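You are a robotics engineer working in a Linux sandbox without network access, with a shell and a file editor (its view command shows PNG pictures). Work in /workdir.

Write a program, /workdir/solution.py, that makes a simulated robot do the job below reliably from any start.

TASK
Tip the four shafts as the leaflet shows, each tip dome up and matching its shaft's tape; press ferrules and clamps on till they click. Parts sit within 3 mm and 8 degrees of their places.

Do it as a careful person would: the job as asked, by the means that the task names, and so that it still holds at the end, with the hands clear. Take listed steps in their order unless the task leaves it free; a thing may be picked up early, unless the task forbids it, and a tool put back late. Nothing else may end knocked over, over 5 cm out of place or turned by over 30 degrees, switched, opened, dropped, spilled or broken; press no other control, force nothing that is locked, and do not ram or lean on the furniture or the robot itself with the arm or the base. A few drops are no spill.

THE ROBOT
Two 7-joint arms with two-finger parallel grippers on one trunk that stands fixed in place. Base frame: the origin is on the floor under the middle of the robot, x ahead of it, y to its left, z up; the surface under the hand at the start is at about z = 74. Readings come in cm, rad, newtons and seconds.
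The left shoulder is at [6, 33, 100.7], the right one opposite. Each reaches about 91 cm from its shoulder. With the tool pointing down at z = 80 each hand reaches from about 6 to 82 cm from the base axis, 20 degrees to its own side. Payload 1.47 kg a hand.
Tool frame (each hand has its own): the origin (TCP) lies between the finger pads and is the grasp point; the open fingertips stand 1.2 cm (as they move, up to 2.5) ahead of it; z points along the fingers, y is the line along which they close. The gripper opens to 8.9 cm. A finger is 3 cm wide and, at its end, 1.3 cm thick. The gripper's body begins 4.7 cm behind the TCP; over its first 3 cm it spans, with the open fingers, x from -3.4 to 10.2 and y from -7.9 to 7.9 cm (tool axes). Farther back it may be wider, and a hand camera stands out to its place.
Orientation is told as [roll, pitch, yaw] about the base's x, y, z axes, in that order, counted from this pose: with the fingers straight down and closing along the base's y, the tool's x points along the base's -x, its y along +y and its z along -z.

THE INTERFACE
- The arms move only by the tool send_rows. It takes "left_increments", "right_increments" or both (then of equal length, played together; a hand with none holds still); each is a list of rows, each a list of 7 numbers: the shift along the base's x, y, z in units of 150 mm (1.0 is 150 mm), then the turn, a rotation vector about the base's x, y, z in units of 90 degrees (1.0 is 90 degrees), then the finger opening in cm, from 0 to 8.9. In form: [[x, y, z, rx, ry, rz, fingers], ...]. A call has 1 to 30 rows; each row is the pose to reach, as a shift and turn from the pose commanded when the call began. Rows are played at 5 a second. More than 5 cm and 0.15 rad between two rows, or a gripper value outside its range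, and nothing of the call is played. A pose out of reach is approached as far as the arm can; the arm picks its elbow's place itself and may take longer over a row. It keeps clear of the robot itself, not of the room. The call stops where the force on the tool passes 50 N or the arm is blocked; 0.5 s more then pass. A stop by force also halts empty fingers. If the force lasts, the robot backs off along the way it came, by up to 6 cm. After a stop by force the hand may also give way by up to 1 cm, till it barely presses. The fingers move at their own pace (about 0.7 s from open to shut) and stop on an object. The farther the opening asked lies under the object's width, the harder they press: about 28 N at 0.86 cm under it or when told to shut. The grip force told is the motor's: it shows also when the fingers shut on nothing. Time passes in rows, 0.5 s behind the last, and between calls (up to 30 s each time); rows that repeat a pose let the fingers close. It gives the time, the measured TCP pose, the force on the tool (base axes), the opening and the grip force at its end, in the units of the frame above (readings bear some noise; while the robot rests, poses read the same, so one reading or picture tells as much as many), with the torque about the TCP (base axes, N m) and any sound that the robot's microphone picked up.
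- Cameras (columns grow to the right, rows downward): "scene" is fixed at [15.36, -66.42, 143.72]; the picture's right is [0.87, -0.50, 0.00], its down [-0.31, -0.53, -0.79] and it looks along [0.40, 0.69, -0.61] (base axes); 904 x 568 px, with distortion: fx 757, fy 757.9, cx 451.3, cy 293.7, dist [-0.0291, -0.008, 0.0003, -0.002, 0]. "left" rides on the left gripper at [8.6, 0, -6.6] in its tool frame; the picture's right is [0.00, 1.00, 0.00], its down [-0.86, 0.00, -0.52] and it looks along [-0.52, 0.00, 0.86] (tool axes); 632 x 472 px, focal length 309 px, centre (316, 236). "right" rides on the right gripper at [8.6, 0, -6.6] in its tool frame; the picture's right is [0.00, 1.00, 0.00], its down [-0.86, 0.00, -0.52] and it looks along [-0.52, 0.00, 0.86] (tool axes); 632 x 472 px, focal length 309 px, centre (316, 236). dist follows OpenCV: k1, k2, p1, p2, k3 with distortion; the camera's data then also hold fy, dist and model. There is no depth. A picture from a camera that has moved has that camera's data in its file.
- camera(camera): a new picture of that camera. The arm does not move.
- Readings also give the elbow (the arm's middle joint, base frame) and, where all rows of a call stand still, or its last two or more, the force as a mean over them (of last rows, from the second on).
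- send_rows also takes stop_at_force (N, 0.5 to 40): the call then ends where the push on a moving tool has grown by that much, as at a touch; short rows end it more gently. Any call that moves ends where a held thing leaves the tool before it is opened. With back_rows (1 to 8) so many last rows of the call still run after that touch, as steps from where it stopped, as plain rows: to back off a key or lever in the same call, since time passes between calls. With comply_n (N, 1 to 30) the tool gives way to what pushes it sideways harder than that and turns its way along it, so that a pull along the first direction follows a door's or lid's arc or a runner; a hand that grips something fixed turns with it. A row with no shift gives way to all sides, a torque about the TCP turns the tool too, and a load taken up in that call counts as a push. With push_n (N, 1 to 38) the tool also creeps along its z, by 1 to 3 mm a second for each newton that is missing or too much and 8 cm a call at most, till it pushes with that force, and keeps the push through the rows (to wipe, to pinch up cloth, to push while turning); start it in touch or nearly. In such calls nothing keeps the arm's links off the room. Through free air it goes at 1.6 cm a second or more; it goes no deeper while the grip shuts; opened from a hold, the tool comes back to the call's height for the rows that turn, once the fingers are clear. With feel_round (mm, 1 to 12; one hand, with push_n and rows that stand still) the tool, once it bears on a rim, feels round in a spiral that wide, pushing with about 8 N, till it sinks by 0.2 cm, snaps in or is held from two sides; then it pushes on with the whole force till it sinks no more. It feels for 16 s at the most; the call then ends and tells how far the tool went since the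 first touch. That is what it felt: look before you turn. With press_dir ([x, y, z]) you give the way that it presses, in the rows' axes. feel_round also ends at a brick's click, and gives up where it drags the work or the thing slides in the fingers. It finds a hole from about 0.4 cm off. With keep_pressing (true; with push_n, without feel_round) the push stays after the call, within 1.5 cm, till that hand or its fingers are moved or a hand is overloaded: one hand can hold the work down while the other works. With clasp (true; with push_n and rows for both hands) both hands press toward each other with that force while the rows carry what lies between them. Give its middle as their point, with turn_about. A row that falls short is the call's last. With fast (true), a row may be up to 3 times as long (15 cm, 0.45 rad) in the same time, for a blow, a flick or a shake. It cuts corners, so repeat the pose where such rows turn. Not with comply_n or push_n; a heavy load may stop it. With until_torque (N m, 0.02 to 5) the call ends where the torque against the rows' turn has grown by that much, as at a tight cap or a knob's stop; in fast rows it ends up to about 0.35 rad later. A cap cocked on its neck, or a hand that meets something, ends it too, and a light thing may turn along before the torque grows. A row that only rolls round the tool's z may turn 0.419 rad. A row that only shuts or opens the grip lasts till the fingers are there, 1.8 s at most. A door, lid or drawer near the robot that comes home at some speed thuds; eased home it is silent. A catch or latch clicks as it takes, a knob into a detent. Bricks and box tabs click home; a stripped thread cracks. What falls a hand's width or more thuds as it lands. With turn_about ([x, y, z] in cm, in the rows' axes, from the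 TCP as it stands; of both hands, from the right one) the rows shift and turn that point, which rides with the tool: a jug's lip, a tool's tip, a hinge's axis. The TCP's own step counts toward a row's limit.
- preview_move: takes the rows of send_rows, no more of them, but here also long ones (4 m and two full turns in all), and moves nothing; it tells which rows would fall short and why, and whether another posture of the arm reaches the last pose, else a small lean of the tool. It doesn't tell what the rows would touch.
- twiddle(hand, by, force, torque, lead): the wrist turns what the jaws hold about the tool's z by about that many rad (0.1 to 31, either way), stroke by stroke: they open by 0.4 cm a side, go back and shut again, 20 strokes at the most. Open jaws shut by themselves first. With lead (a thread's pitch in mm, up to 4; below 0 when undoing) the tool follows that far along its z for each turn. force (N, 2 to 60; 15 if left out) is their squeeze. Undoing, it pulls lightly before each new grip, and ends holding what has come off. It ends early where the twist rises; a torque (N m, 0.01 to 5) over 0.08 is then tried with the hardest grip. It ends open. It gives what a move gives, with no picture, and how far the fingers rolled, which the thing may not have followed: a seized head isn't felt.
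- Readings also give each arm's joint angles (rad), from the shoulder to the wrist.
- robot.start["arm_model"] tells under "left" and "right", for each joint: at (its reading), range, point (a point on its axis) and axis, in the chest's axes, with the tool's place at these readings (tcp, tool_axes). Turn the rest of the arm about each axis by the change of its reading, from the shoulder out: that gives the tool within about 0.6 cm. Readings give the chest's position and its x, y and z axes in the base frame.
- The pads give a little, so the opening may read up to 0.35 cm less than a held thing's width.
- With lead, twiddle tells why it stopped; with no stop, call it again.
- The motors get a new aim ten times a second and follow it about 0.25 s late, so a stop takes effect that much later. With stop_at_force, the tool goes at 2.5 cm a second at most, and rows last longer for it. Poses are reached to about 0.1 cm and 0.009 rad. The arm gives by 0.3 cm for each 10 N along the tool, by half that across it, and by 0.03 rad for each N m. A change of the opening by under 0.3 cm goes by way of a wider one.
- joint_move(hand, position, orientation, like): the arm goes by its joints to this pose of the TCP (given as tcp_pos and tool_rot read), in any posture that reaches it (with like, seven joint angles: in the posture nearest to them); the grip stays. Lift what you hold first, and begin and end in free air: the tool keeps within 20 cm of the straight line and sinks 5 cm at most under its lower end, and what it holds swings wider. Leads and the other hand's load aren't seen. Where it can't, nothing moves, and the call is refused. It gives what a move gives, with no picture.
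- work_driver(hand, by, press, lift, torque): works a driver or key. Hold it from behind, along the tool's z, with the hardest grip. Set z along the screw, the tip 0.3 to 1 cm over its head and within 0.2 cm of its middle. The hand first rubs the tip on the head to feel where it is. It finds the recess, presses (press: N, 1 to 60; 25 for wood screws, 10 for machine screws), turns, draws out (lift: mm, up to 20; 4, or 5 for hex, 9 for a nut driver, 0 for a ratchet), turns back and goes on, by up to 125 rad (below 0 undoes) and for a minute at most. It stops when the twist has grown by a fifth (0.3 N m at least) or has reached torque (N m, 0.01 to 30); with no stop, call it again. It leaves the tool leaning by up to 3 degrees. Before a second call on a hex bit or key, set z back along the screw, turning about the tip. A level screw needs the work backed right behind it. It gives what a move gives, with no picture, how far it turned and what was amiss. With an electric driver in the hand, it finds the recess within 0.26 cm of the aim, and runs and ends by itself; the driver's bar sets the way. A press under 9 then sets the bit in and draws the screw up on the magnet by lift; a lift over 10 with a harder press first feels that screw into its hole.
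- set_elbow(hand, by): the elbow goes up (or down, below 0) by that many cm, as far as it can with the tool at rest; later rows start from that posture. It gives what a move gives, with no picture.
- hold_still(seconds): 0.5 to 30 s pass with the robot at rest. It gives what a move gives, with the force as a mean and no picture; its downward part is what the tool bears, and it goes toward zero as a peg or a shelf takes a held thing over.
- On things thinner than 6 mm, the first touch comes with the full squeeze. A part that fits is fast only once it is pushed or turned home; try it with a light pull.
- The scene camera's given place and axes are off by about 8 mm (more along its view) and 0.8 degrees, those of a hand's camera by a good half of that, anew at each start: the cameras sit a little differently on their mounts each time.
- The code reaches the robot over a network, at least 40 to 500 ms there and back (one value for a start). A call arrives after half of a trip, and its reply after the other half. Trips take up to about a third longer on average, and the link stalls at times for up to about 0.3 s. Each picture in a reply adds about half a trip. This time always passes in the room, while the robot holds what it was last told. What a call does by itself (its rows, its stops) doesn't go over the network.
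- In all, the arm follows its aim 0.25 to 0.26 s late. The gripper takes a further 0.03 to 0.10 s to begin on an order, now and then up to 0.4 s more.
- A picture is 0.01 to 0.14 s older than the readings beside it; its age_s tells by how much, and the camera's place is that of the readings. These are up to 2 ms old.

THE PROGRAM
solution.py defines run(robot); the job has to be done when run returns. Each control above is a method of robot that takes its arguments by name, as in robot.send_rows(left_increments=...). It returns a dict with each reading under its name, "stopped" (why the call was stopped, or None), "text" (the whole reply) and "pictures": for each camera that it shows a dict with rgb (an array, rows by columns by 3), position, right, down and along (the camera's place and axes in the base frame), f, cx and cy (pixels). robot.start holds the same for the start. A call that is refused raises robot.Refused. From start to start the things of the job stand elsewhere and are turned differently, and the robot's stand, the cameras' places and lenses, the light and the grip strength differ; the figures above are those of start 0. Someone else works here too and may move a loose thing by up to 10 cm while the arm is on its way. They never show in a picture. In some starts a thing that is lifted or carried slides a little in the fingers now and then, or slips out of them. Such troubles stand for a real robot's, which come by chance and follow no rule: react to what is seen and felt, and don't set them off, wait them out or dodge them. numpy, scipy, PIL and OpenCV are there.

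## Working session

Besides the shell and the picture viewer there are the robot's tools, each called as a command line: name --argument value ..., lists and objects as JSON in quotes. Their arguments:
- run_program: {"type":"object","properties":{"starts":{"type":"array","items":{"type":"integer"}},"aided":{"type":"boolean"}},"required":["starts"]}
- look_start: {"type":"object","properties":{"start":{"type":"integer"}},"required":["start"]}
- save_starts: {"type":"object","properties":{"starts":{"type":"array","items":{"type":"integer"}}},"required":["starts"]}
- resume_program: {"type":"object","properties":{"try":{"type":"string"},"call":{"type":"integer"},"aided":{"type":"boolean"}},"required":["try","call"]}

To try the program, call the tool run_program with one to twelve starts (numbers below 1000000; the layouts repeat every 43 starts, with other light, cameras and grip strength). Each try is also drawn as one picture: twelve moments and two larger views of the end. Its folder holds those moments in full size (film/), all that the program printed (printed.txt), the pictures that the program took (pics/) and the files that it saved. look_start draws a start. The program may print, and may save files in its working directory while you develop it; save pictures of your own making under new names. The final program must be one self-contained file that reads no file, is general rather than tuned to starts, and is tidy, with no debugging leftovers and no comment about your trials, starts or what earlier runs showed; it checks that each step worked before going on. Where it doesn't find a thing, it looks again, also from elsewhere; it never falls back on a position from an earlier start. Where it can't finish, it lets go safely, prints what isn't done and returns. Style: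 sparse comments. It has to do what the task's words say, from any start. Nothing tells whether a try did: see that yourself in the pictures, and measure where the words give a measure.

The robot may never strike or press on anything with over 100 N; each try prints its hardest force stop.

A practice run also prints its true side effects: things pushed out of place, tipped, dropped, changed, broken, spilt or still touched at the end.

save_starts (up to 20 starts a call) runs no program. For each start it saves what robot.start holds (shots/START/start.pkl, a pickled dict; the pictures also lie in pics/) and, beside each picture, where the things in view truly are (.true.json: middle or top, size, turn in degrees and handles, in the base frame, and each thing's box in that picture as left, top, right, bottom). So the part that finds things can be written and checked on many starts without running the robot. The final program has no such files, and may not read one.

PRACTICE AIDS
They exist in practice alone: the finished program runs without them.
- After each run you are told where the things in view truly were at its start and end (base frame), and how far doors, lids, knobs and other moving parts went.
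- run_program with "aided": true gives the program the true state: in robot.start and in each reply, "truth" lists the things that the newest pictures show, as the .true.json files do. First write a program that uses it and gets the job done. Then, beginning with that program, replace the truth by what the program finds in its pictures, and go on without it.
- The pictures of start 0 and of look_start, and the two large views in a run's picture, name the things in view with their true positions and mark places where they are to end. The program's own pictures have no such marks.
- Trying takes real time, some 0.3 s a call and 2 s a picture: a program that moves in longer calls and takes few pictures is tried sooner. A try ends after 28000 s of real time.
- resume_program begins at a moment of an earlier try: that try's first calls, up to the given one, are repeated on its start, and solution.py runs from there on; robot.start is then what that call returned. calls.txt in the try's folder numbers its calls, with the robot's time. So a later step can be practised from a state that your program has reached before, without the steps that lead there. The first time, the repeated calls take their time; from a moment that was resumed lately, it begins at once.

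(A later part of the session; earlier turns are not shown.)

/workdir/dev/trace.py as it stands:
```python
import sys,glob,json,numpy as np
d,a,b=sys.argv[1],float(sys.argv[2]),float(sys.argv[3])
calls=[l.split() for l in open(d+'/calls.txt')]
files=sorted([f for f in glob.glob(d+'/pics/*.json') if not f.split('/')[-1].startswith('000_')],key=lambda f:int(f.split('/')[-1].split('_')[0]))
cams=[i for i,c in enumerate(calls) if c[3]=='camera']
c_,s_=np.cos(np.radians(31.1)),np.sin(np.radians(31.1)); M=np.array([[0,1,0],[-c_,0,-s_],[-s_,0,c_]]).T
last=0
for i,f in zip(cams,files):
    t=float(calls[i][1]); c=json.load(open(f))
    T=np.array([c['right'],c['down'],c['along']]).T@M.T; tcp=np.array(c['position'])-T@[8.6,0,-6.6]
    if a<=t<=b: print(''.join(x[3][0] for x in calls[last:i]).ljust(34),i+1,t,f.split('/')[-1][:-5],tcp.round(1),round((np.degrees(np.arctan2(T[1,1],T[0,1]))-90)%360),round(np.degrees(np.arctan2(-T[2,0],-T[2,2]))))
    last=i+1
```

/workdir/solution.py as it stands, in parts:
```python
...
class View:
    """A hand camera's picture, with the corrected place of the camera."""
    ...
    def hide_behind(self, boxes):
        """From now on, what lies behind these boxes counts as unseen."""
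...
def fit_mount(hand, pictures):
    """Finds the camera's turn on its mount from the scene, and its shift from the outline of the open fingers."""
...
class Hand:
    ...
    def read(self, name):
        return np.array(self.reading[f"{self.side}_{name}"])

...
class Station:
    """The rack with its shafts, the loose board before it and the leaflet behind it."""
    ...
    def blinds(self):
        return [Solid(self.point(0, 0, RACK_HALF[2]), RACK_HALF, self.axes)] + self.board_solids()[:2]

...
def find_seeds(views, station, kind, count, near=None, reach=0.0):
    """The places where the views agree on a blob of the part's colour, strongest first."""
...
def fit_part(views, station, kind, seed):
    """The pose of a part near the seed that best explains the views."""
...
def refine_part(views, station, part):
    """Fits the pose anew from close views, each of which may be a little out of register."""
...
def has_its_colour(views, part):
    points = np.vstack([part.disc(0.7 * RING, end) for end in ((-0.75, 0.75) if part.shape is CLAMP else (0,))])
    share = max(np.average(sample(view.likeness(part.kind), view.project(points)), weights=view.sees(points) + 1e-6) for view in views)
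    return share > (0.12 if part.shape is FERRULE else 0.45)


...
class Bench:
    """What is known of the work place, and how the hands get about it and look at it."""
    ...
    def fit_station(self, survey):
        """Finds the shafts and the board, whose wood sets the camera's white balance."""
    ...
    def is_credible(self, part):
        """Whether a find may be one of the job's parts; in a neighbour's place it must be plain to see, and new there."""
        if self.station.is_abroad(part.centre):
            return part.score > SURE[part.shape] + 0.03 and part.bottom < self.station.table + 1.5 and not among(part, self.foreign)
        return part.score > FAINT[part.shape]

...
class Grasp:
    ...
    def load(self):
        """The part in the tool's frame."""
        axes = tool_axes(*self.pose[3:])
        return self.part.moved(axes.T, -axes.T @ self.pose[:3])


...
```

View /workdir/runs/038_start166/film.png

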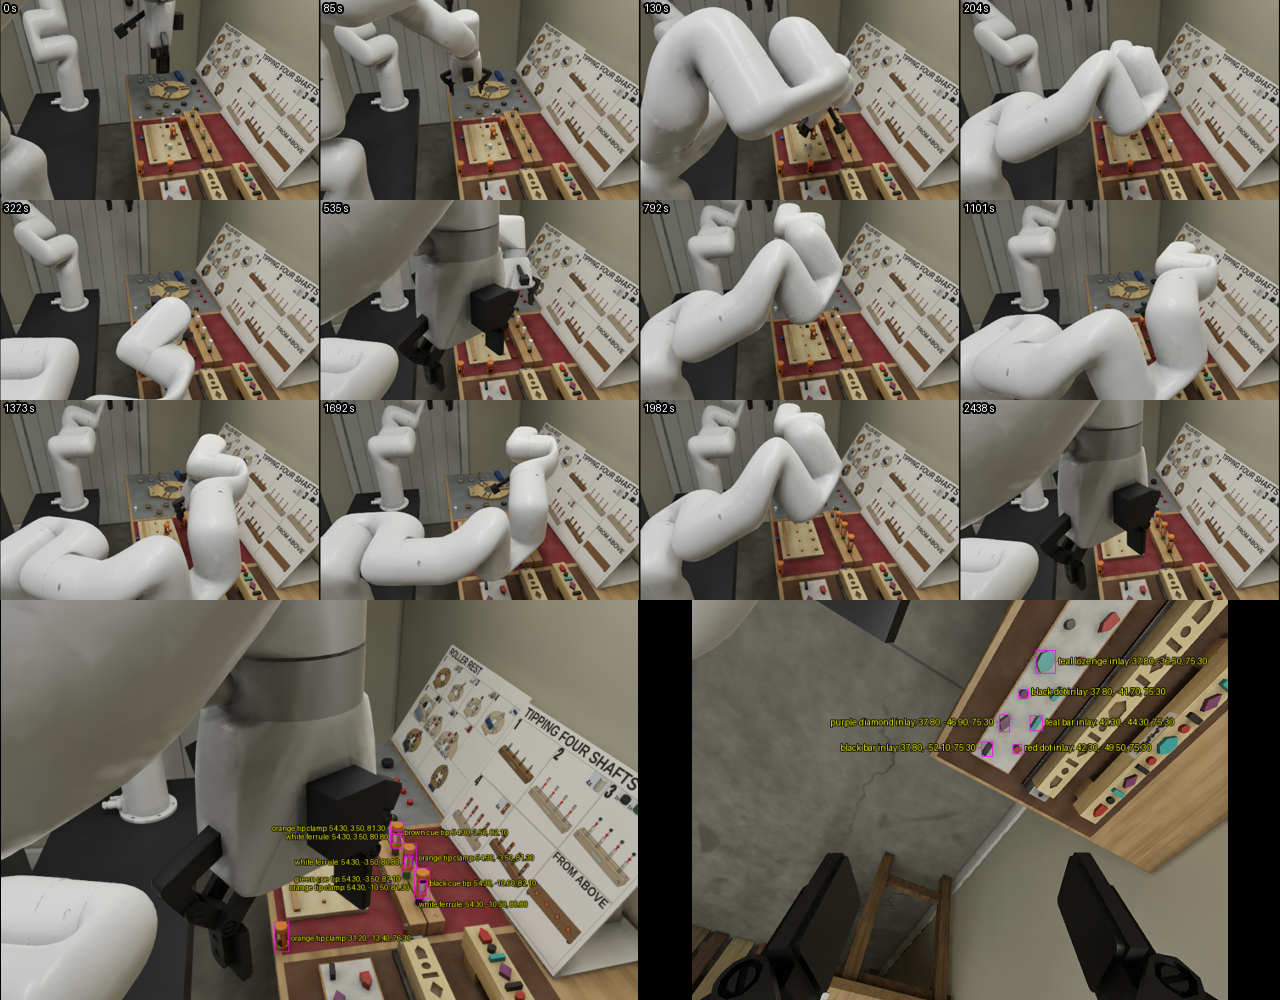

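View /workdir/runs/038_start178/film.png

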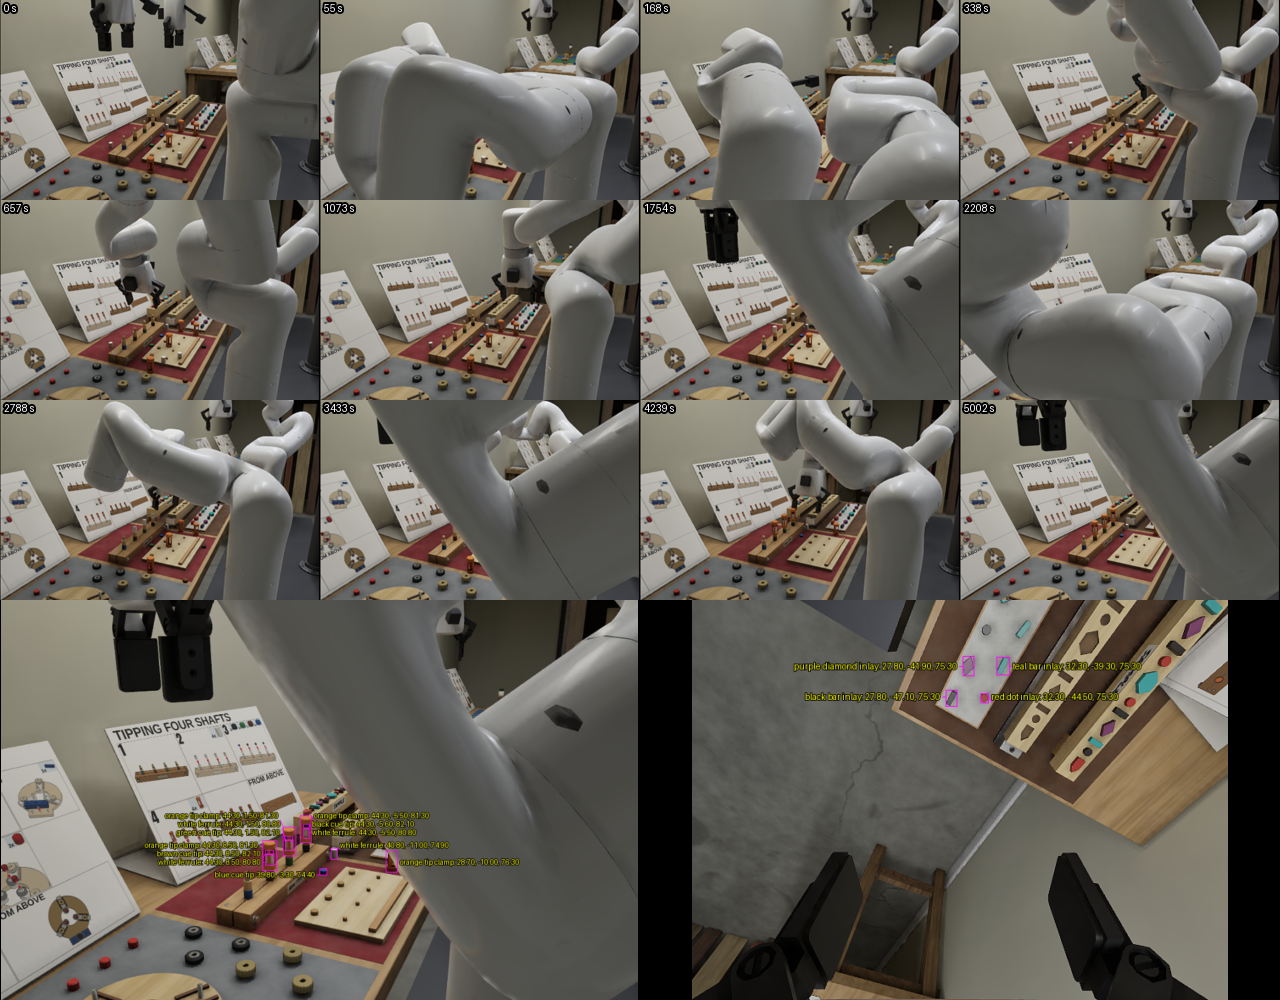

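View /tmp/a.png

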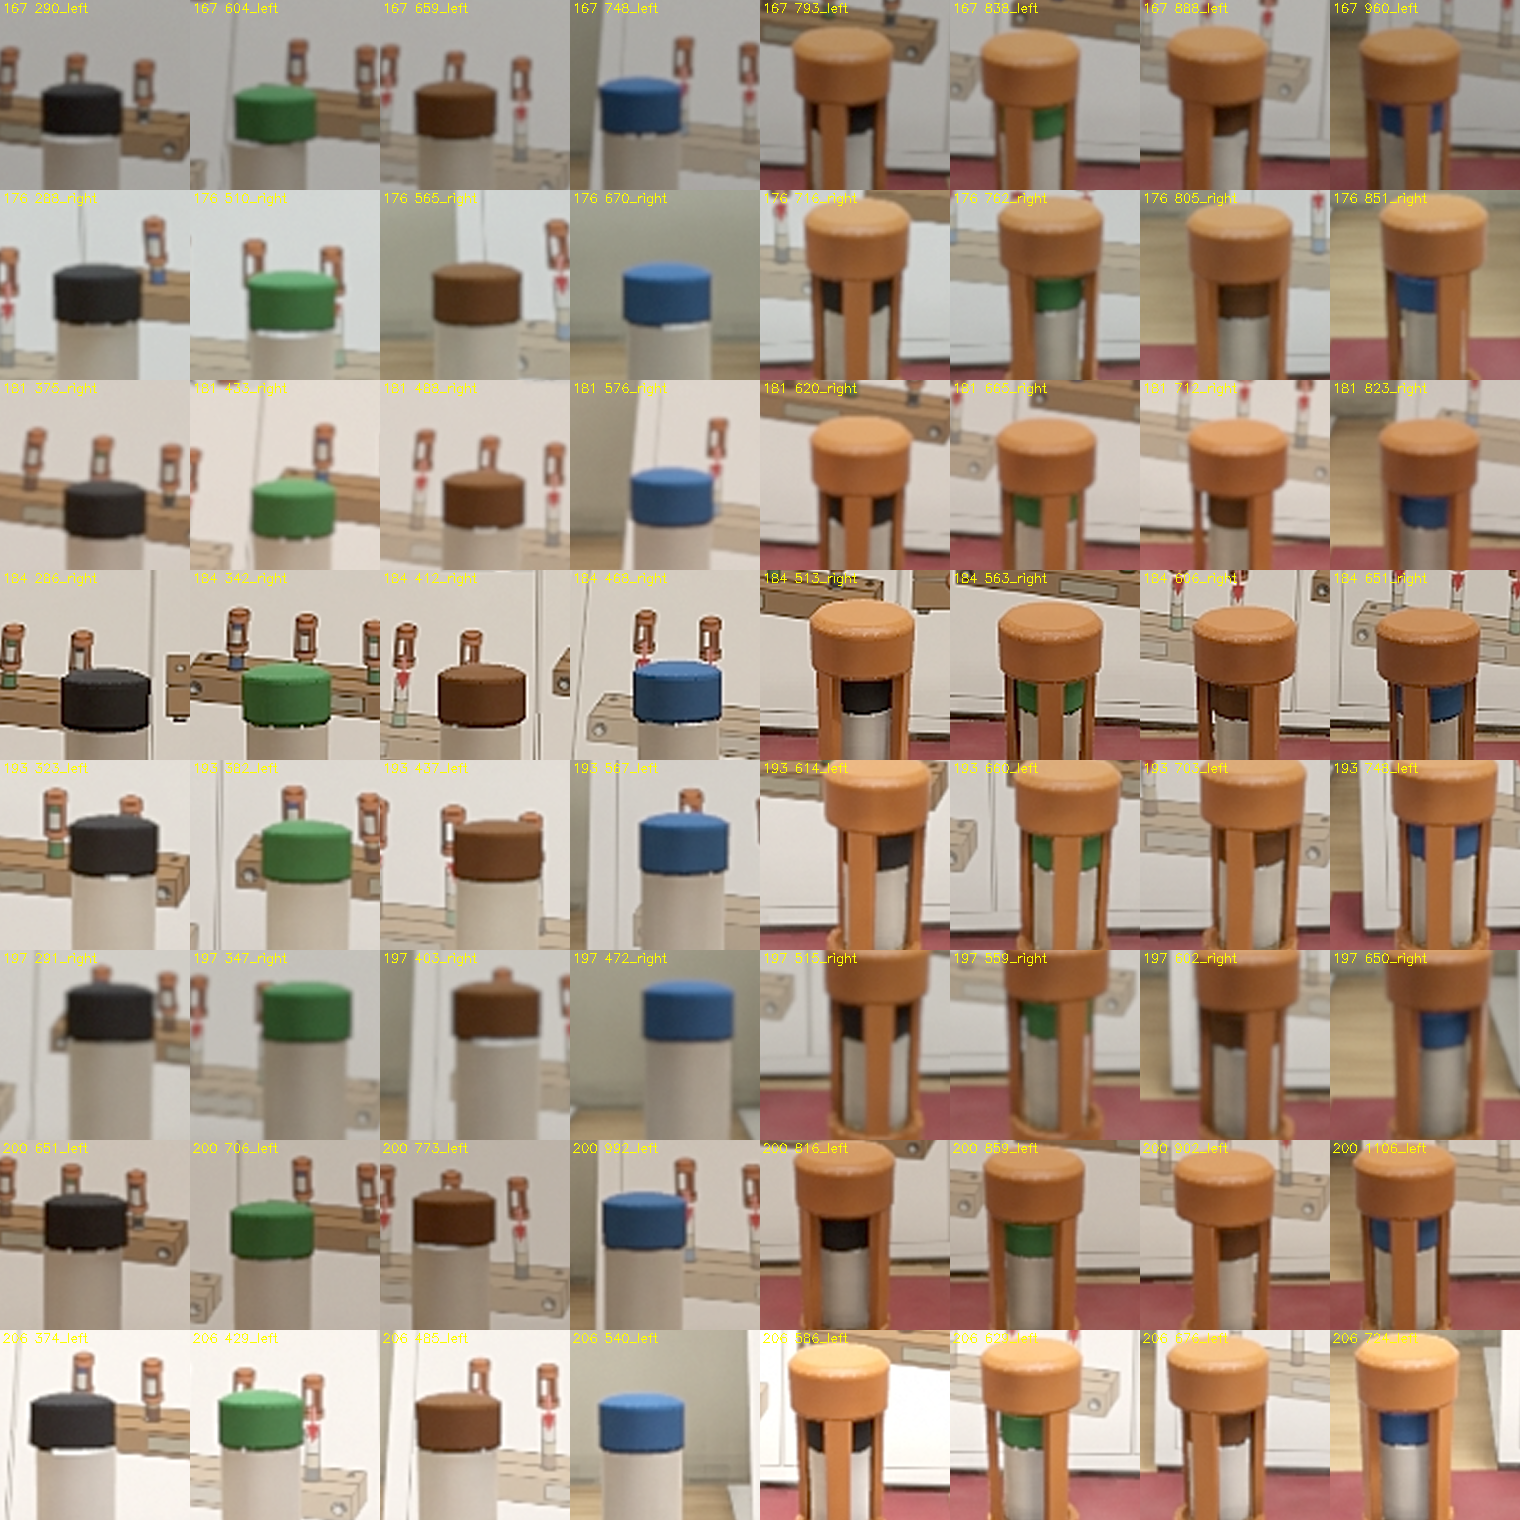

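```bash
cd /workdir; python3 dev/tapes.py /tmp/c.png runs/038_start167:54.3:10 runs/038_start176:54.3:0 runs/038_start181:44.3:-10 runs/038_start184:49.3:-10 runs/038_start193:44.3:5 runs/038_start197:54.3:-10 runs/038_start200:44.3:0 runs/038_start206:44.3:5; echo 166; python3 dev/trace.py runs/038_start166 60 640 | cut -c20-; echo 178; python3 dev/trace.py runs/038_start178 250 1100 | cut -c20- | awk '{ if ($6+0<84 || $7+0<84) print }' | head -70
```

```text
166
                48 94.5 057_right [42.2 -5.5 83.5] 270 20
                51 99.2 061_right [43.1 -4.6 83.8] 0 20
                55 107.2 066_right [41.1 -4.7 83.7] 180 20
                58 114.9 070_right [42.1 -3.8 83.7] 90 20
                61 123.0 074_right [41.4 -4.2 83.7] 135 20
                67 137.2 082_right [42.  -4.6 83.3] 290 0
                70 140.4 085_right [42.2 -4.7 79.8] 290 0
                78 151.5 094_right [ 54.2 -10.5  85.8] 360 0
                80 154.5 097_right [ 54.3 -10.5  85. ] 360 0
                91 172.4 110_right [43.3 12.1 82.3] 315 20
                94 177.2 113_right [41.9 12.2 82.5] 225 20
                97 182.3 117_right [42.2 13.7 82.6] 120 21
                104 195.1 125_right [42.5 13.3 83.2] 270 0
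                107 198.8 128_right [42.7 13.4 78.9] 270 1
                115 210.5 137_right [53.9 -3.4 85.7] 360 0
                117 213.6 139_right [53.7 -3.3 85.1] 360 0
                127 229.4 151_right [48.5 15.3 83.6] 0 10
                130 235.2 154_right [47.1 14.5 83.8] 240 10
                133 240.9 157_right [47.  16.4 83.6] 120 10
                140 254.1 165_right [47.5 15.6 83.2] 260 0
                143 257.7 168_right [47.6 15.5 78.9] 260 0
                151 269.7 177_right [54.3  3.6 85.6] 359 1
                153 272.7 179_right [54.2  3.5 85.2] 360 0
                163 289.2 191_right [35.1 15.2 83.6] 0 10
                166 294.5 194_right [33.7 14.3 82.2] 255 20
                169 299.8 197_right [33.1 15.8 83.5] 150 10
                175 310.4 204_right [33.9 15.3 83.1] 260 0
                178 314.1 207_right [33.9 15.3 78.7] 260 0
                184 322.6 214_right [ 36.  -16.9  88.2] 270 -40
                187 325.5 217_right [ 52.2 -17.3  88.5] 270 -40
                190 328.1 220_right [52.2 -8.8 89.1] 270 -31
                193 331.0 223_right [36.3 -8.8 88.8] 270 -31
                196 333.6 226_right [36.3 -0.3 89.5] 270 -22
                199 336.6 229_right [52.4 -0.3 89.4] 270 -22
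                202 339.1 232_right [52.4  8.3 90.4] 270 -13
                205 342.2 236_right [36.2  8.1 90.3] 270 -13
                208 375.6 240_right [ 36.1 -17.1  88.2] 270 -40
                211 378.5 243_right [ 52.4 -17.1  88.2] 270 -40
                214 381.0 246_right [52.2 -8.9 89.1] 270 -31
                217 384.0 249_right [36.1 -8.7 89. ] 270 -31
                220 386.7 252_right [36.3 -0.1 89.8] 270 -22
                223 389.4 255_right [52.2 -0.4 89.6] 270 -22
                226 392.0 258_right [52.4  8.2 90.6] 270 -13
                229 395.0 262_right [36.3  8.4 90.6] 270 -13
                232 428.8 266_right [ 38.  -26.9  87.9] 270 -44
                235 431.8 269_right [ 54.1 -26.8  88. ] 270 -45
                238 434.6 272_right [ 54.4 -12.   88.8] 270 -33
                241 437.4 275_right [ 38.3 -12.   88.5] 270 -33
                244 440.3 278_right [38.4  3.  89.9] 270 -20
                247 443.1 281_right [54.1  2.8 89.6] 270 -21
                250 446.1 284_right [50.4 18.7 91.4] 240 -6
                253 449.0 288_right [38.2 18.3 91. ] 270 -8
                256 481.7 292_right [32.7 21.9 84. ] 270 10
                259 487.5 295_right [31.6 23.4 83.8] 150 10
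                263 497.3 299_right [33.4 23.5 84. ] 30 10
                269 511.8 306_left [ 37.8  11.8 106.7] 360 -5
                271 514.0 308_left [ 40.4  -0.3 103.5] 0 0
                273 516.2 310_left [ 40.4  -7.1 105.9] 25 -10
                276 521.1 313_left [36.6 17.  88.4] 90 -41
                279 524.0 316_left [52.4 16.8 88.4] 90 -41
                282 526.5 319_left [52.2  8.6 88.8] 90 -32
                285 529.4 322_left [36.3  8.9 88.8] 90 -31
                288 532.0 325_left [36.3  0.5 89.6] 90 -23
                291 534.8 329_left [52.2  0.1 89.7] 90 -22
                294 537.4 332_left [52.2 -8.4 90.7] 90 -13
                297 540.1 335_left [36.2 -8.4 90.8] 90 -14
                303 582.4 342_left [40.7 37.4 88.3] 90 -45
                306 585.2 345_left [56.4 37.2 88.1] 90 -45
                309 588.4 348_left [56.4 15.3 88.9] 90 -33
                312 591.3 351_left [40.2 15.2 88.8] 90 -33
                315 594.5 354_left [40.4 -6.5 89.9] 90 -20
                318 597.2 357_left [56.3 -6.5 90. ] 90 -20
                321 600.1 360_left [ 51.4 -23.1  90.5] 90 -13
                324 603.1 364_left [ 36.6 -30.   90.7] 120 -12
                327 637.4 368_left [36.4 17.2 88.6] 90 -40
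178
                110 274.2 131_left [ 40.3 -11.5  83.3] 40 0
                118 286.2 140_left [28.5 22.6 88.7] 60 -35
                124 292.1 146_left [42.5 13.7 89. ] 90 -32
                127 295.2 149_left [28.8 14.1 89.4] 60 -27
                142 340.5 166_left [41.2 -9.7 82.7] 90 20
                145 346.1 169_left [ 40.1 -11.   84.1] 195 10
                149 355.2 173_left [ 42.2 -11.1  84.1] 345 10
                155 393.2 180_left [ 41.  -11.5  83.4] 90 0
                163 406.0 188_left [28.2 22.8 88.7] 60 -35
                172 415.1 198_left [29.  14.1 89.2] 60 -27
                187 460.5 214_left [41.1 -9.9 82.5] 90 20
                190 466.0 217_left [ 40.  -11.1  84.1] 195 10
                194 475.0 221_left [ 42.1 -11.2  83.9] 345 10
                200 511.1 228_left [ 39.9 -11.4  83.4] 20 0
                208 523.1 236_left [28.1 22.9 88.5] 60 -35
                217 532.1 245_left [28.9 14.1 89.1] 60 -27
                232 577.4 262_left [ 41.3 -10.1  82.7] 90 20
                235 583.0 265_left [ 40.2 -11.1  84. ] 195 10
                239 592.1 269_left [ 42.2 -11.2  84.1] 345 10
                245 630.2 276_left [ 41.  -11.8  83.3] 90 0
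                253 642.2 284_left [28.3 22.8 88.9] 60 -35
                259 648.1 290_left [42.8 13.9 89. ] 90 -32
                262 651.3 293_left [29.1 14.1 89.3] 60 -28
                277 696.8 310_left [41.  -9.7 82.9] 90 20
                284 710.2 317_left [ 40.2 -11.3  83.9] 195 10
                288 719.2 321_left [ 42.2 -11.2  84.1] 345 10
                294 756.1 328_left [ 40.6 -11.2  83.5] 50 0
                302 768.6 336_left [28.2 23.  88.6] 60 -35
                311 777.6 345_left [29.  13.9 89.2] 60 -27
                326 823.0 361_left [ 41.2 -10.1  82.6] 90 20
                329 828.5 364_left [ 40.1 -11.1  84. ] 195 10
                333 837.6 369_left [ 42.2 -11.3  84. ] 345 10
                341 882.4 378_left [ 40.1 -12.4  83.7] 240 -55
                350 901.8 387_left [28.1 22.8 88.7] 60 -35
                359 910.8 396_left [28.9 14.  89.1] 60 -27
                374 956.3 412_left [ 41.2 -10.2  82.7] 90 20
                377 961.9 415_left [ 40.1 -11.3  84.2] 195 10
                381 971.1 419_left [ 42.1 -11.1  84.2] 345 10
                388 1008.7 427_left [ 41.  -11.2  83.9] 60 -25
                396 1021.0 435_left [28.3 22.7 88.4] 60 -35
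                405 1030.0 444_left [28.9 14.  89.2] 60 -27
                420 1075.5 460_left [ 41.3 -10.   82.7] 90 20
                427 1089.0 467_left [ 39.9 -11.1  83.7] 195 10
                431 1098.1 471_left [ 42.4 -11.4  84.2] 345 10
```

```bash
cd /workdir; cat src/h_grasp.py
```

```text
TILTS = (-60, 30)
# How high above an upright part's foot the fingertips may hold it for fitting, best first.
GRIP_HEIGHTS = {"ferrule": (0.85, 1.2), "clamp": (3.0,)}
# The most that a grasp may cost: as a rule, and when nothing else is left.
CLEAN, BOLD = 3.0, 9.0


class Grasp:
    """A hold on a part whose middle lies across (along the tool's x) and depth behind the fingertips.

    swing is the change of tilt with which the part is then set down."""

    def __init__(self, part, yaw, tilt, across, depth, spare, swing=0.0, width=None):
        self.part, self.swing, self.width = part, swing, width or 2 * part.shape.radius
        self.opening = self.width + spare
        self.pose = np.array([*(part.centre - tool_axes(yaw, tilt) @ [across, 0, finger_reach(self.width) - depth]), yaw, tilt])
        self.gap = drop(part.shape, part.axis) - finger_drop(tilt, across, depth)

    def load(self):
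        """The part in the tool's frame."""
        axes = tool_axes(*self.pose[3:])
        return self.part.moved(axes.T, -axes.T @ self.pose[:3])


def finger_drop(tilt, across, depth):
    """How far below a held part's middle the fingers reach."""
    c, s = np.cos(np.radians(tilt)), np.sin(np.radians(tilt))
    return depth * c - across * s + 1.5 * abs(s)


def awkward(hand, yaw):
    return max(abs(yaw * hand.left - 100) - 100, 0) / 100 + abs(yaw - hand.pose[3]) / 1500


def reaches(hand, point):
    pose = np.array([*(point + 2.5 * UP), 0, 0])
    return strain(hand, pose) < REACH - 1.5 and cramp(hand, pose) < 0.9


def fitting_grasps(hand, part):
    """Holds from straight above on an upright part, each with its cost."""
    heights = GRIP_HEIGHTS.get(part.kind, (0.25,))
    for yaw, across, height, spare in itertools.product(range(-30, 300, 10), (0, 0.45, -0.45, 0.85, -0.85, 1.1, -1.1), heights, (1.5, 0.8)):
        cost = awkward(hand, yaw * hand.left) + across ** 2 + height - heights[0] + 0.4 * (1.5 - spare)
        yield cost, Grasp(part, yaw * hand.left, 0, across, part.shape.half - height, spare)


def moving_grasps(hand, part, turning):
    """Holds by which a part can be set down elsewhere: as it lies, or turned toward upright."""
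    shape = part.shape
    if part.lean < 10 or part.lean > 170:
        yaws = [hand.left * yaw for yaw in range(-30, 300, 15)]
    else:
        yaws = [hand.unwound(heading(part.axis) + flip) for flip in (0, 180)]
    if part.lean > 130:
        finals = {90: 0, 100: 0.1, 105: 0.3} if shape is TIP else {90: 0, 100: 0.3}
    else:
        finals = {0: 0, 15: 0.1, 25: 0.25, 35: 0.5} if shape is TIP else {0: 0, 7: 0.2} if shape is CLAMP else {0: 0, 7: 0.1, 14: 0.3}
    walls = np.concatenate([np.arange(low + 0.03, high, 0.06) for _, low, high in shape.walls])
    across, depth = (grid.ravel() for grid in np.meshgrid(np.arange(-3, 3.01, 0.1), np.arange(-2.2, 3, 0.1)))
    for yaw, tilt in itertools.product(yaws, np.arange(TILTS[0], TILTS[1] + 1, 5)):
        lean = np.degrees(np.arctan2(-part.axis @ turn(yaw)[:, 0], part.axis[2]))
        swings = {np.sign(lean) * final - lean: cost for final, cost in finals.items()} if turning else {0: abs(tilt) / 60}
        if turning and part.lean > 170:
            swings.update({-swing: cost for swing, cost in swings.items()})
        swings = {swing: cost for swing, cost in swings.items() if TILTS[0] - 3 <= tilt + swing <= TILTS[1] + 3}
        if not swings:
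            continue
        axis = part.axis @ tool_axes(yaw, tilt)
        back = depth[:, None] - walls * axis[2]
        inside = np.minimum(1.5 - np.abs(across[:, None] + walls * axis[0]), np.minimum(back, 3 - back))
        held = 0.06 * ramp(inside, 0, 0.35).sum(1) / (0.45 if shape is TIP else 0.7)
        gap = drop(shape, part.axis) - finger_drop(tilt, across, depth)
        for swing, cost in swings.items():
            fall = finger_drop(tilt + swing, across, depth) - drop(shape, tool_axes(yaw, tilt + swing) @ axis)
            cost = (cost + awkward(hand, yaw) + 3 * (1 - np.minimum(held, 1)) ** 2 + 1.5 * np.maximum(fall + 0.1, 0)
                    + 0.03 * np.abs(across) + (max(abs(tilt + 10), abs(tilt + swing + 10)) / 90) ** 2)
            for least, spare in itertools.product((0.05, 0.35, 1.1), (1.5, 0.8)):
                k = np.where((gap > least) & (held > 0.3) & (fall < 0.7), cost, np.inf).argmin()
                if gap[k] > least and held[k] > 0.3 and fall[k] < 0.7:
                    yield cost[k] + 0.4 * (1.5 - spare), Grasp(part, yaw, tilt, across[k], depth[k], spare, swing)
    if not turning and abs(part.lean - 90) < 12:
        for flip, across, depth, spare in itertools.product((90, 270), (0, 0.7, -0.7, 1.1, -1.1), (0.4, 0.0), (1.5, 0.8)):
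            yaw = hand.unwound(heading(part.axis) + flip)
            yield 1.2 - depth + across ** 2 + awkward(hand, yaw), Grasp(part, yaw, 0, across, depth, spare, width=2 * shape.half)


class Planner(Bench):
    """Chooses grasps and places that the room and the arm allow."""

    def crowding(self, pose, opening, floor, solids):
        """What it costs that the hand comes near things; infinite if it would touch them."""
        if strain(self.hand, pose) > REACH:
            return np.inf
        fingers = finger_points(pose, opening)
        room = clearance(fingers, [solid for solid in solids if solid.centre[2] + solid.span[2] > floor[2] + 0.3], 0.8)
        if room < 0.12:
            return np.inf
        body = body_points(pose)
        room = min(room, clearance(body, solids, 1.1) - 0.3)
        if room < 0.12:
            return np.inf
        points, station = np.vstack([fingers[::2], body]), self.station
        posts = [Solid([*point[:2], station.table], [0.3, 0.3, point[2] - station.table], rounded=True)
                 for point in self.clutter if np.linalg.norm((point - pose[:3])[:2]) < 16 and np.linalg.norm((point - floor)[:2]) > 1.4]
        inroad = -clearance(points, station.yards(2, 7), 0)
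        trespass = np.interp(inroad, [0, 0.2, 3], [0, CLEAN, 4.5]) + 2 * (0.5 - max(clearance(points, posts, 0.5), -0.3))
        return 2.5 * (0.8 - room) ** 2 + trespass + 2 * cramp(self.hand, pose) ** 2

    def repetition(self, grasp):
        """What it costs that like grasps have failed at this place."""
        axes = tool_axes(*grasp.pose[3:])
        return 2 * sum((tool_axes(*failed.pose[3:]) * axes).sum(0)[1:].prod() ** 8 for failed in self.blocked if among(grasp.part, [failed.part]))

    def clear_grasps(self, part, options, limit, solids=None):
        solids, floor = solids or self.solids(part), np.array([*part.centre[:2], part.bottom])
        return cheapest(options, lambda grasp: self.crowding(grasp.pose, grasp.opening, floor, solids) + self.repetition(grasp), limit)

    def can_grip(self, part, solids, turning_only=False):
        """Whether the part could be taken from among these solids."""
        options = list(fitting_grasps(self.hand, part) if part.lean < 10 else moving_grasps(self.hand, part, True))
        if not turning_only:
            options += moving_grasps(self.hand, part, False)
        return any(self.clear_grasps(part, options, CLEAN - 0.4, solids))

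    def way_to(self, goal, start=None):
        """A path to the goal that ends with a straight descent, or None."""
        path = self.route(self.above(goal), start)
        return path and path + [goal]

    def first_in_reach(self, grasps):
        for _, grasp in itertools.islice(grasps, 0, 60, 5):
            path = self.way_to(grasp.pose)
            if path and self.hand.can_follow(path):
                note("plan", round(_, 2), grasp.pose, grasp.load.centre, grasp.opening)  # DEV
                return grasp
        return None

    def free_spots(self, solids):
        """The level places with the most room round them, each with its cost."""
        station, spots = self.station, []
        for u, v in itertools.product(np.arange(-19, -4, 0.9), np.arange(-14.4, 14.5, 0.9)):
            spot = station.point(u, v)
            inside = (BOARD_HALF - np.abs((spot - station.board[:3]) @ turn(station.board[3])))[:2].min()
            if inside > 1.6 or inside < -1.6:
                spot[2] += 1.0 * (inside > 0)
                above = [solid for solid in solids if solid.centre[2] + solid.span[2] > spot[2] + 0.3]
                room = clearance(spot + np.outer([0.4, 1.5, 3, 4.5], UP), above, 3.2)
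                if room > 1.8:
                    remote = sum(not reaches(hand, spot) for hand in self.hands)
                    spots.append((3.2 - room + (v / 14) ** 2 + 0.05 * max(33 - spot[0], 0) + 0.3 * (inside < 0) + remote, spot))
        return sorted(spots, key=lambda spot: spot[0])[:80]

    def places(self, grasp, solids, spots):
        """Poses at which the held part rests on a free spot, best first, with the part as it then lies."""
        hand, tilt, options = self.hand, grasp.pose[4] + grasp.swing, []
        for yaw in hand.left * np.arange(-30, 300, 15):
            laid = grasp.load.moved(tool_axes(yaw, tilt), 0)
            sink = max(-laid.bottom, -finger_points(np.array([0, 0, 0, yaw, tilt]), grasp.width)[:, 2].min())
            cost = awkward(hand, yaw) + 0.8 * (1 + laid.axis @ self.station.axes[:, 0]) * (50 < laid.lean < 130)
            options += [(cost + room, (np.array([*(spot - laid.centre)[:2], spot[2] + sink, yaw, tilt]), spot)) for room, spot in spots]
        for _, (pose, spot) in cheapest(options, lambda option: self.crowding(option[0], grasp.width + 1.5, option[1], solids)):
            laid = grasp.load.moved(tool_axes(*pose[3:]), pose[:3])
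            laid.axis = UP if laid.lean < 50 else -UP if laid.lean > 130 else unit(laid.axis * [1, 1, 0])
            laid.centre[2] = spot[2] + drop(laid.shape, laid.axis)
            yield pose, laid

    def plan_move(self, part, turning, limit, shun):
        """A grasp, and a pose at which to let go with the part as it then lies; or None."""
        solids, tried = self.solids(part), []
        spots = self.free_spots(solids + list(shun))
        for _, grasp in self.clear_grasps(part, moving_grasps(self.hand, part, turning), limit):
            if any(np.abs([*(grasp.pose - other.pose)[3:], grasp.swing - other.swing]).max() < 8 for other in tried):
                continue
            tried.append(grasp)
            if len(tried) > 8:
                break
            path = self.way_to(grasp.pose)
            if not path or not self.hand.can_follow(path):
                continue
            for pose, laid in itertools.islice(self.places(grasp, solids, spots), 0, 60, 6):
                onward = (shun or self.can_grip(laid, solids, True)) and self.way_to(pose, grasp.pose)
                if onward and self.hand.can_follow(path[-3:] + onward):
                    note("plan move", turning, round(_, 2), grasp.pose, grasp.load.centre, "gap", round(grasp.gap, 2), grasp.swing, pose, laid.centre, laid.axis)  # DEV
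                    return grasp, (pose, laid)
        return None

    def rough_grasps(self, part):
        """Wide holds, best first, that take in the part however it lies, and any other that stands too close by."""
        hand, station, options = self.hand, self.station, []
        floor, fixed = np.array([*part.centre[:2], part.bottom]), station.solids()
        for yaw, across in itertools.product(station.yaw + hand.left * np.arange(-30, 300, 15), (0, 0.45, -0.45, 0.8, -0.8, 1.1, -1.1)):
            axes, low, high = tool_axes(yaw, 0), 0, 0
            skins = [(other.skin() - part.centre) @ axes for other in self.parts]
            spans = [span for skin in skins if len(span := skin[np.abs(skin[:, 0] + across) < 1.7, 1])]
            for _ in range(3):
                group = np.concatenate([span for span in spans if span.min() < high + 1.95 and span.max() > low - 1.95])
                low, high = group.min(), group.max()
            if high - low < 5:
                middle = Part(part.kind, part.centre + axes[:, 1] * (low + high) / 2, part.axis, 0)
                grasp = Grasp(middle, yaw, 0, across, part.centre[2] - part.bottom - 0.2, 1.0, width=high - low)
                options.append((awkward(hand, yaw) + across ** 2 + 0.5 * grasp.width + self.repetition(grasp), grasp))
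        return cheapest(options, lambda grasp: max(self.crowding(grasp.pose, opening, floor, solids) for opening, solids in (
            (grasp.opening, self.solids()), (grasp.opening / 2, fixed), (0, fixed))), BOLD)

    def plan_slide(self, helps):
        """The smallest shift of the board for which helps() holds, or None."""
        station = self.station
        board, found = station.board, None
        for length, (u, v) in itertools.product((1.8, 2.6), ((-1, 0), (0, 1), (0, -1), (1, 0))):
            shift = station.axes @ [u, v, 0] * length
            station.board = board + [*shift, 0]
            u, v, _ = (station.slid + shift) @ station.axes
            if found is None and -2.8 < u < 0.3 and abs(v) < 2.8 and helps():
                found = shift
        station.board = board
        return found
```

View /tmp/c.png

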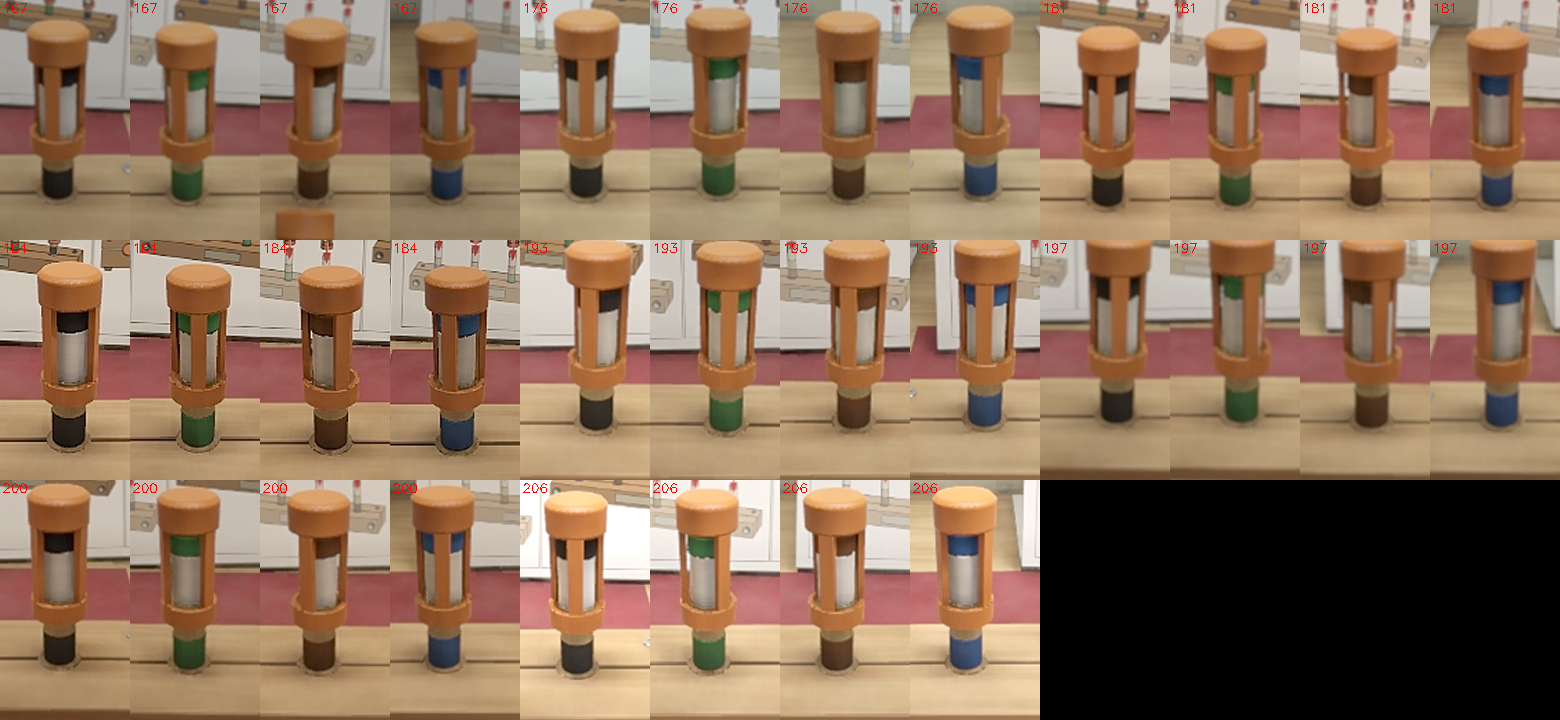

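```bash
cd /workdir; python3 - <<'E'
import cv2,numpy as np
a=[cv2.imread(f'runs/038_start166/pics/{n}_right.png') for n in ('207','292','299')]
b=[cv2.imread(f'runs/038_start178/pics/{n}_left.png') for n in ('131','166','173')]
cv2.imwrite('/tmp/a.png',np.vstack([np.hstack(a),np.hstack(b)]))
E
cat > /tmp/r166.py <<'E'
import sys,glob,json,time,numpy as np,cv2
exec(compile(open(sys.argv[1]).read(),'sol','exec'))
np.set_printoptions(precision=2,suppress=True)
d='runs/038_start166'
F=sorted([f for f in glob.glob(d+'/pics/*.png')],key=lambda f:int(f.split('/')[-1].split('_')[0]))[3:]
def pic(f):
    j=json.load(open(f[:-3]+'json')); return dict({k:(np.array(v) if isinstance(v,list) else v) for k,v in j.items()},rgb=cv2.imread(f)[...,::-1].copy(),opening=8.89)
def by(*ns): return [pic(f) for f in F if int(f.split('/')[-1].split('_')[0]) in ns]
class R: start={f'{s}_{k}':v for s in('left','right') for k,v in dict(tcp_pos=[40,0,100],tool_rot=[0,0,0],width=8.89).items()}
b=Bench(R()); P=[pic(f) for f in F[:14]]
b.station=Station(np.array([54.3,0,74.]),0); b.station.tapes=['black','green','brown','blue']
fit_mount(b.hand,P[3:]); b.fit_station(P[6:]); st=b.station
vs=[View(p,b.hand) for p in by(292,295,299)]
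for v in vs: v.hide_behind(st.blinds())
c=np.array([32.5,22.8,75.])
seeds=[c]+find_seeds(vs,st,'ferrule',1,c,2.2); fits=[fit_part(vs,st,'ferrule',s) for s in seeds]
seen=refine_part(vs,st,max(fits,key=lambda f:f.score)); print(seeds,seen.centre,seen.axis,seen.score,seen.bottom,b.is_credible(seen),has_its_colour(vs,seen))
E
timeout 100 python3 /tmp/r166.py solution.py; python3 dev/trace.py runs/038_start166 640 2500 | awk '{ if ($0 ~ /\[/) print }' | cut -c35- | grep -E " (8[0-4]|7[0-9])\.[0-9 ]\]" | grep -E "\[ ?(2[5-9]|3[0-9])\.[0-9 ] +(1[7-9]|2[0-9])" | head -30
```

```text
[array([32.5, 22.8, 75. ]), array([32.7, 23. , 75.7])] [32.65 22.93 74.87] [ 0.01 -0.    1.  ] 0.6281514691647063 73.93467172076237 False True
 398 794.1 442_right [32.5 21.8 84. ] 270 10
 401 799.8 445_right [31.6 23.5 83.9] 150 10
 405 809.6 449_right [33.3 23.4 84.1] 30 10
 1046 2013.8 1107_right [32.5 22.  83.8] 270 10
 1049 2019.5 1110_right [31.5 23.5 84. ] 150 10
 1053 2029.3 1114_right [33.4 23.5 84.2] 30 10
 1108 2145.6 1170_left [33.  23.3 84.3] 90 10
 1111 2151.3 1173_left [32.1 21.9 84.1] 210 10
 1115 2160.7 1177_left [34.  22.3 84.1] 345 10
 1218 2360.1 1282_right [32.4 21.7 84. ] 270 10
 1221 2365.7 1285_right [31.5 23.3 84. ] 150 10
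 1225 2375.6 1289_right [33.4 23.4 84.3] 30 10
```

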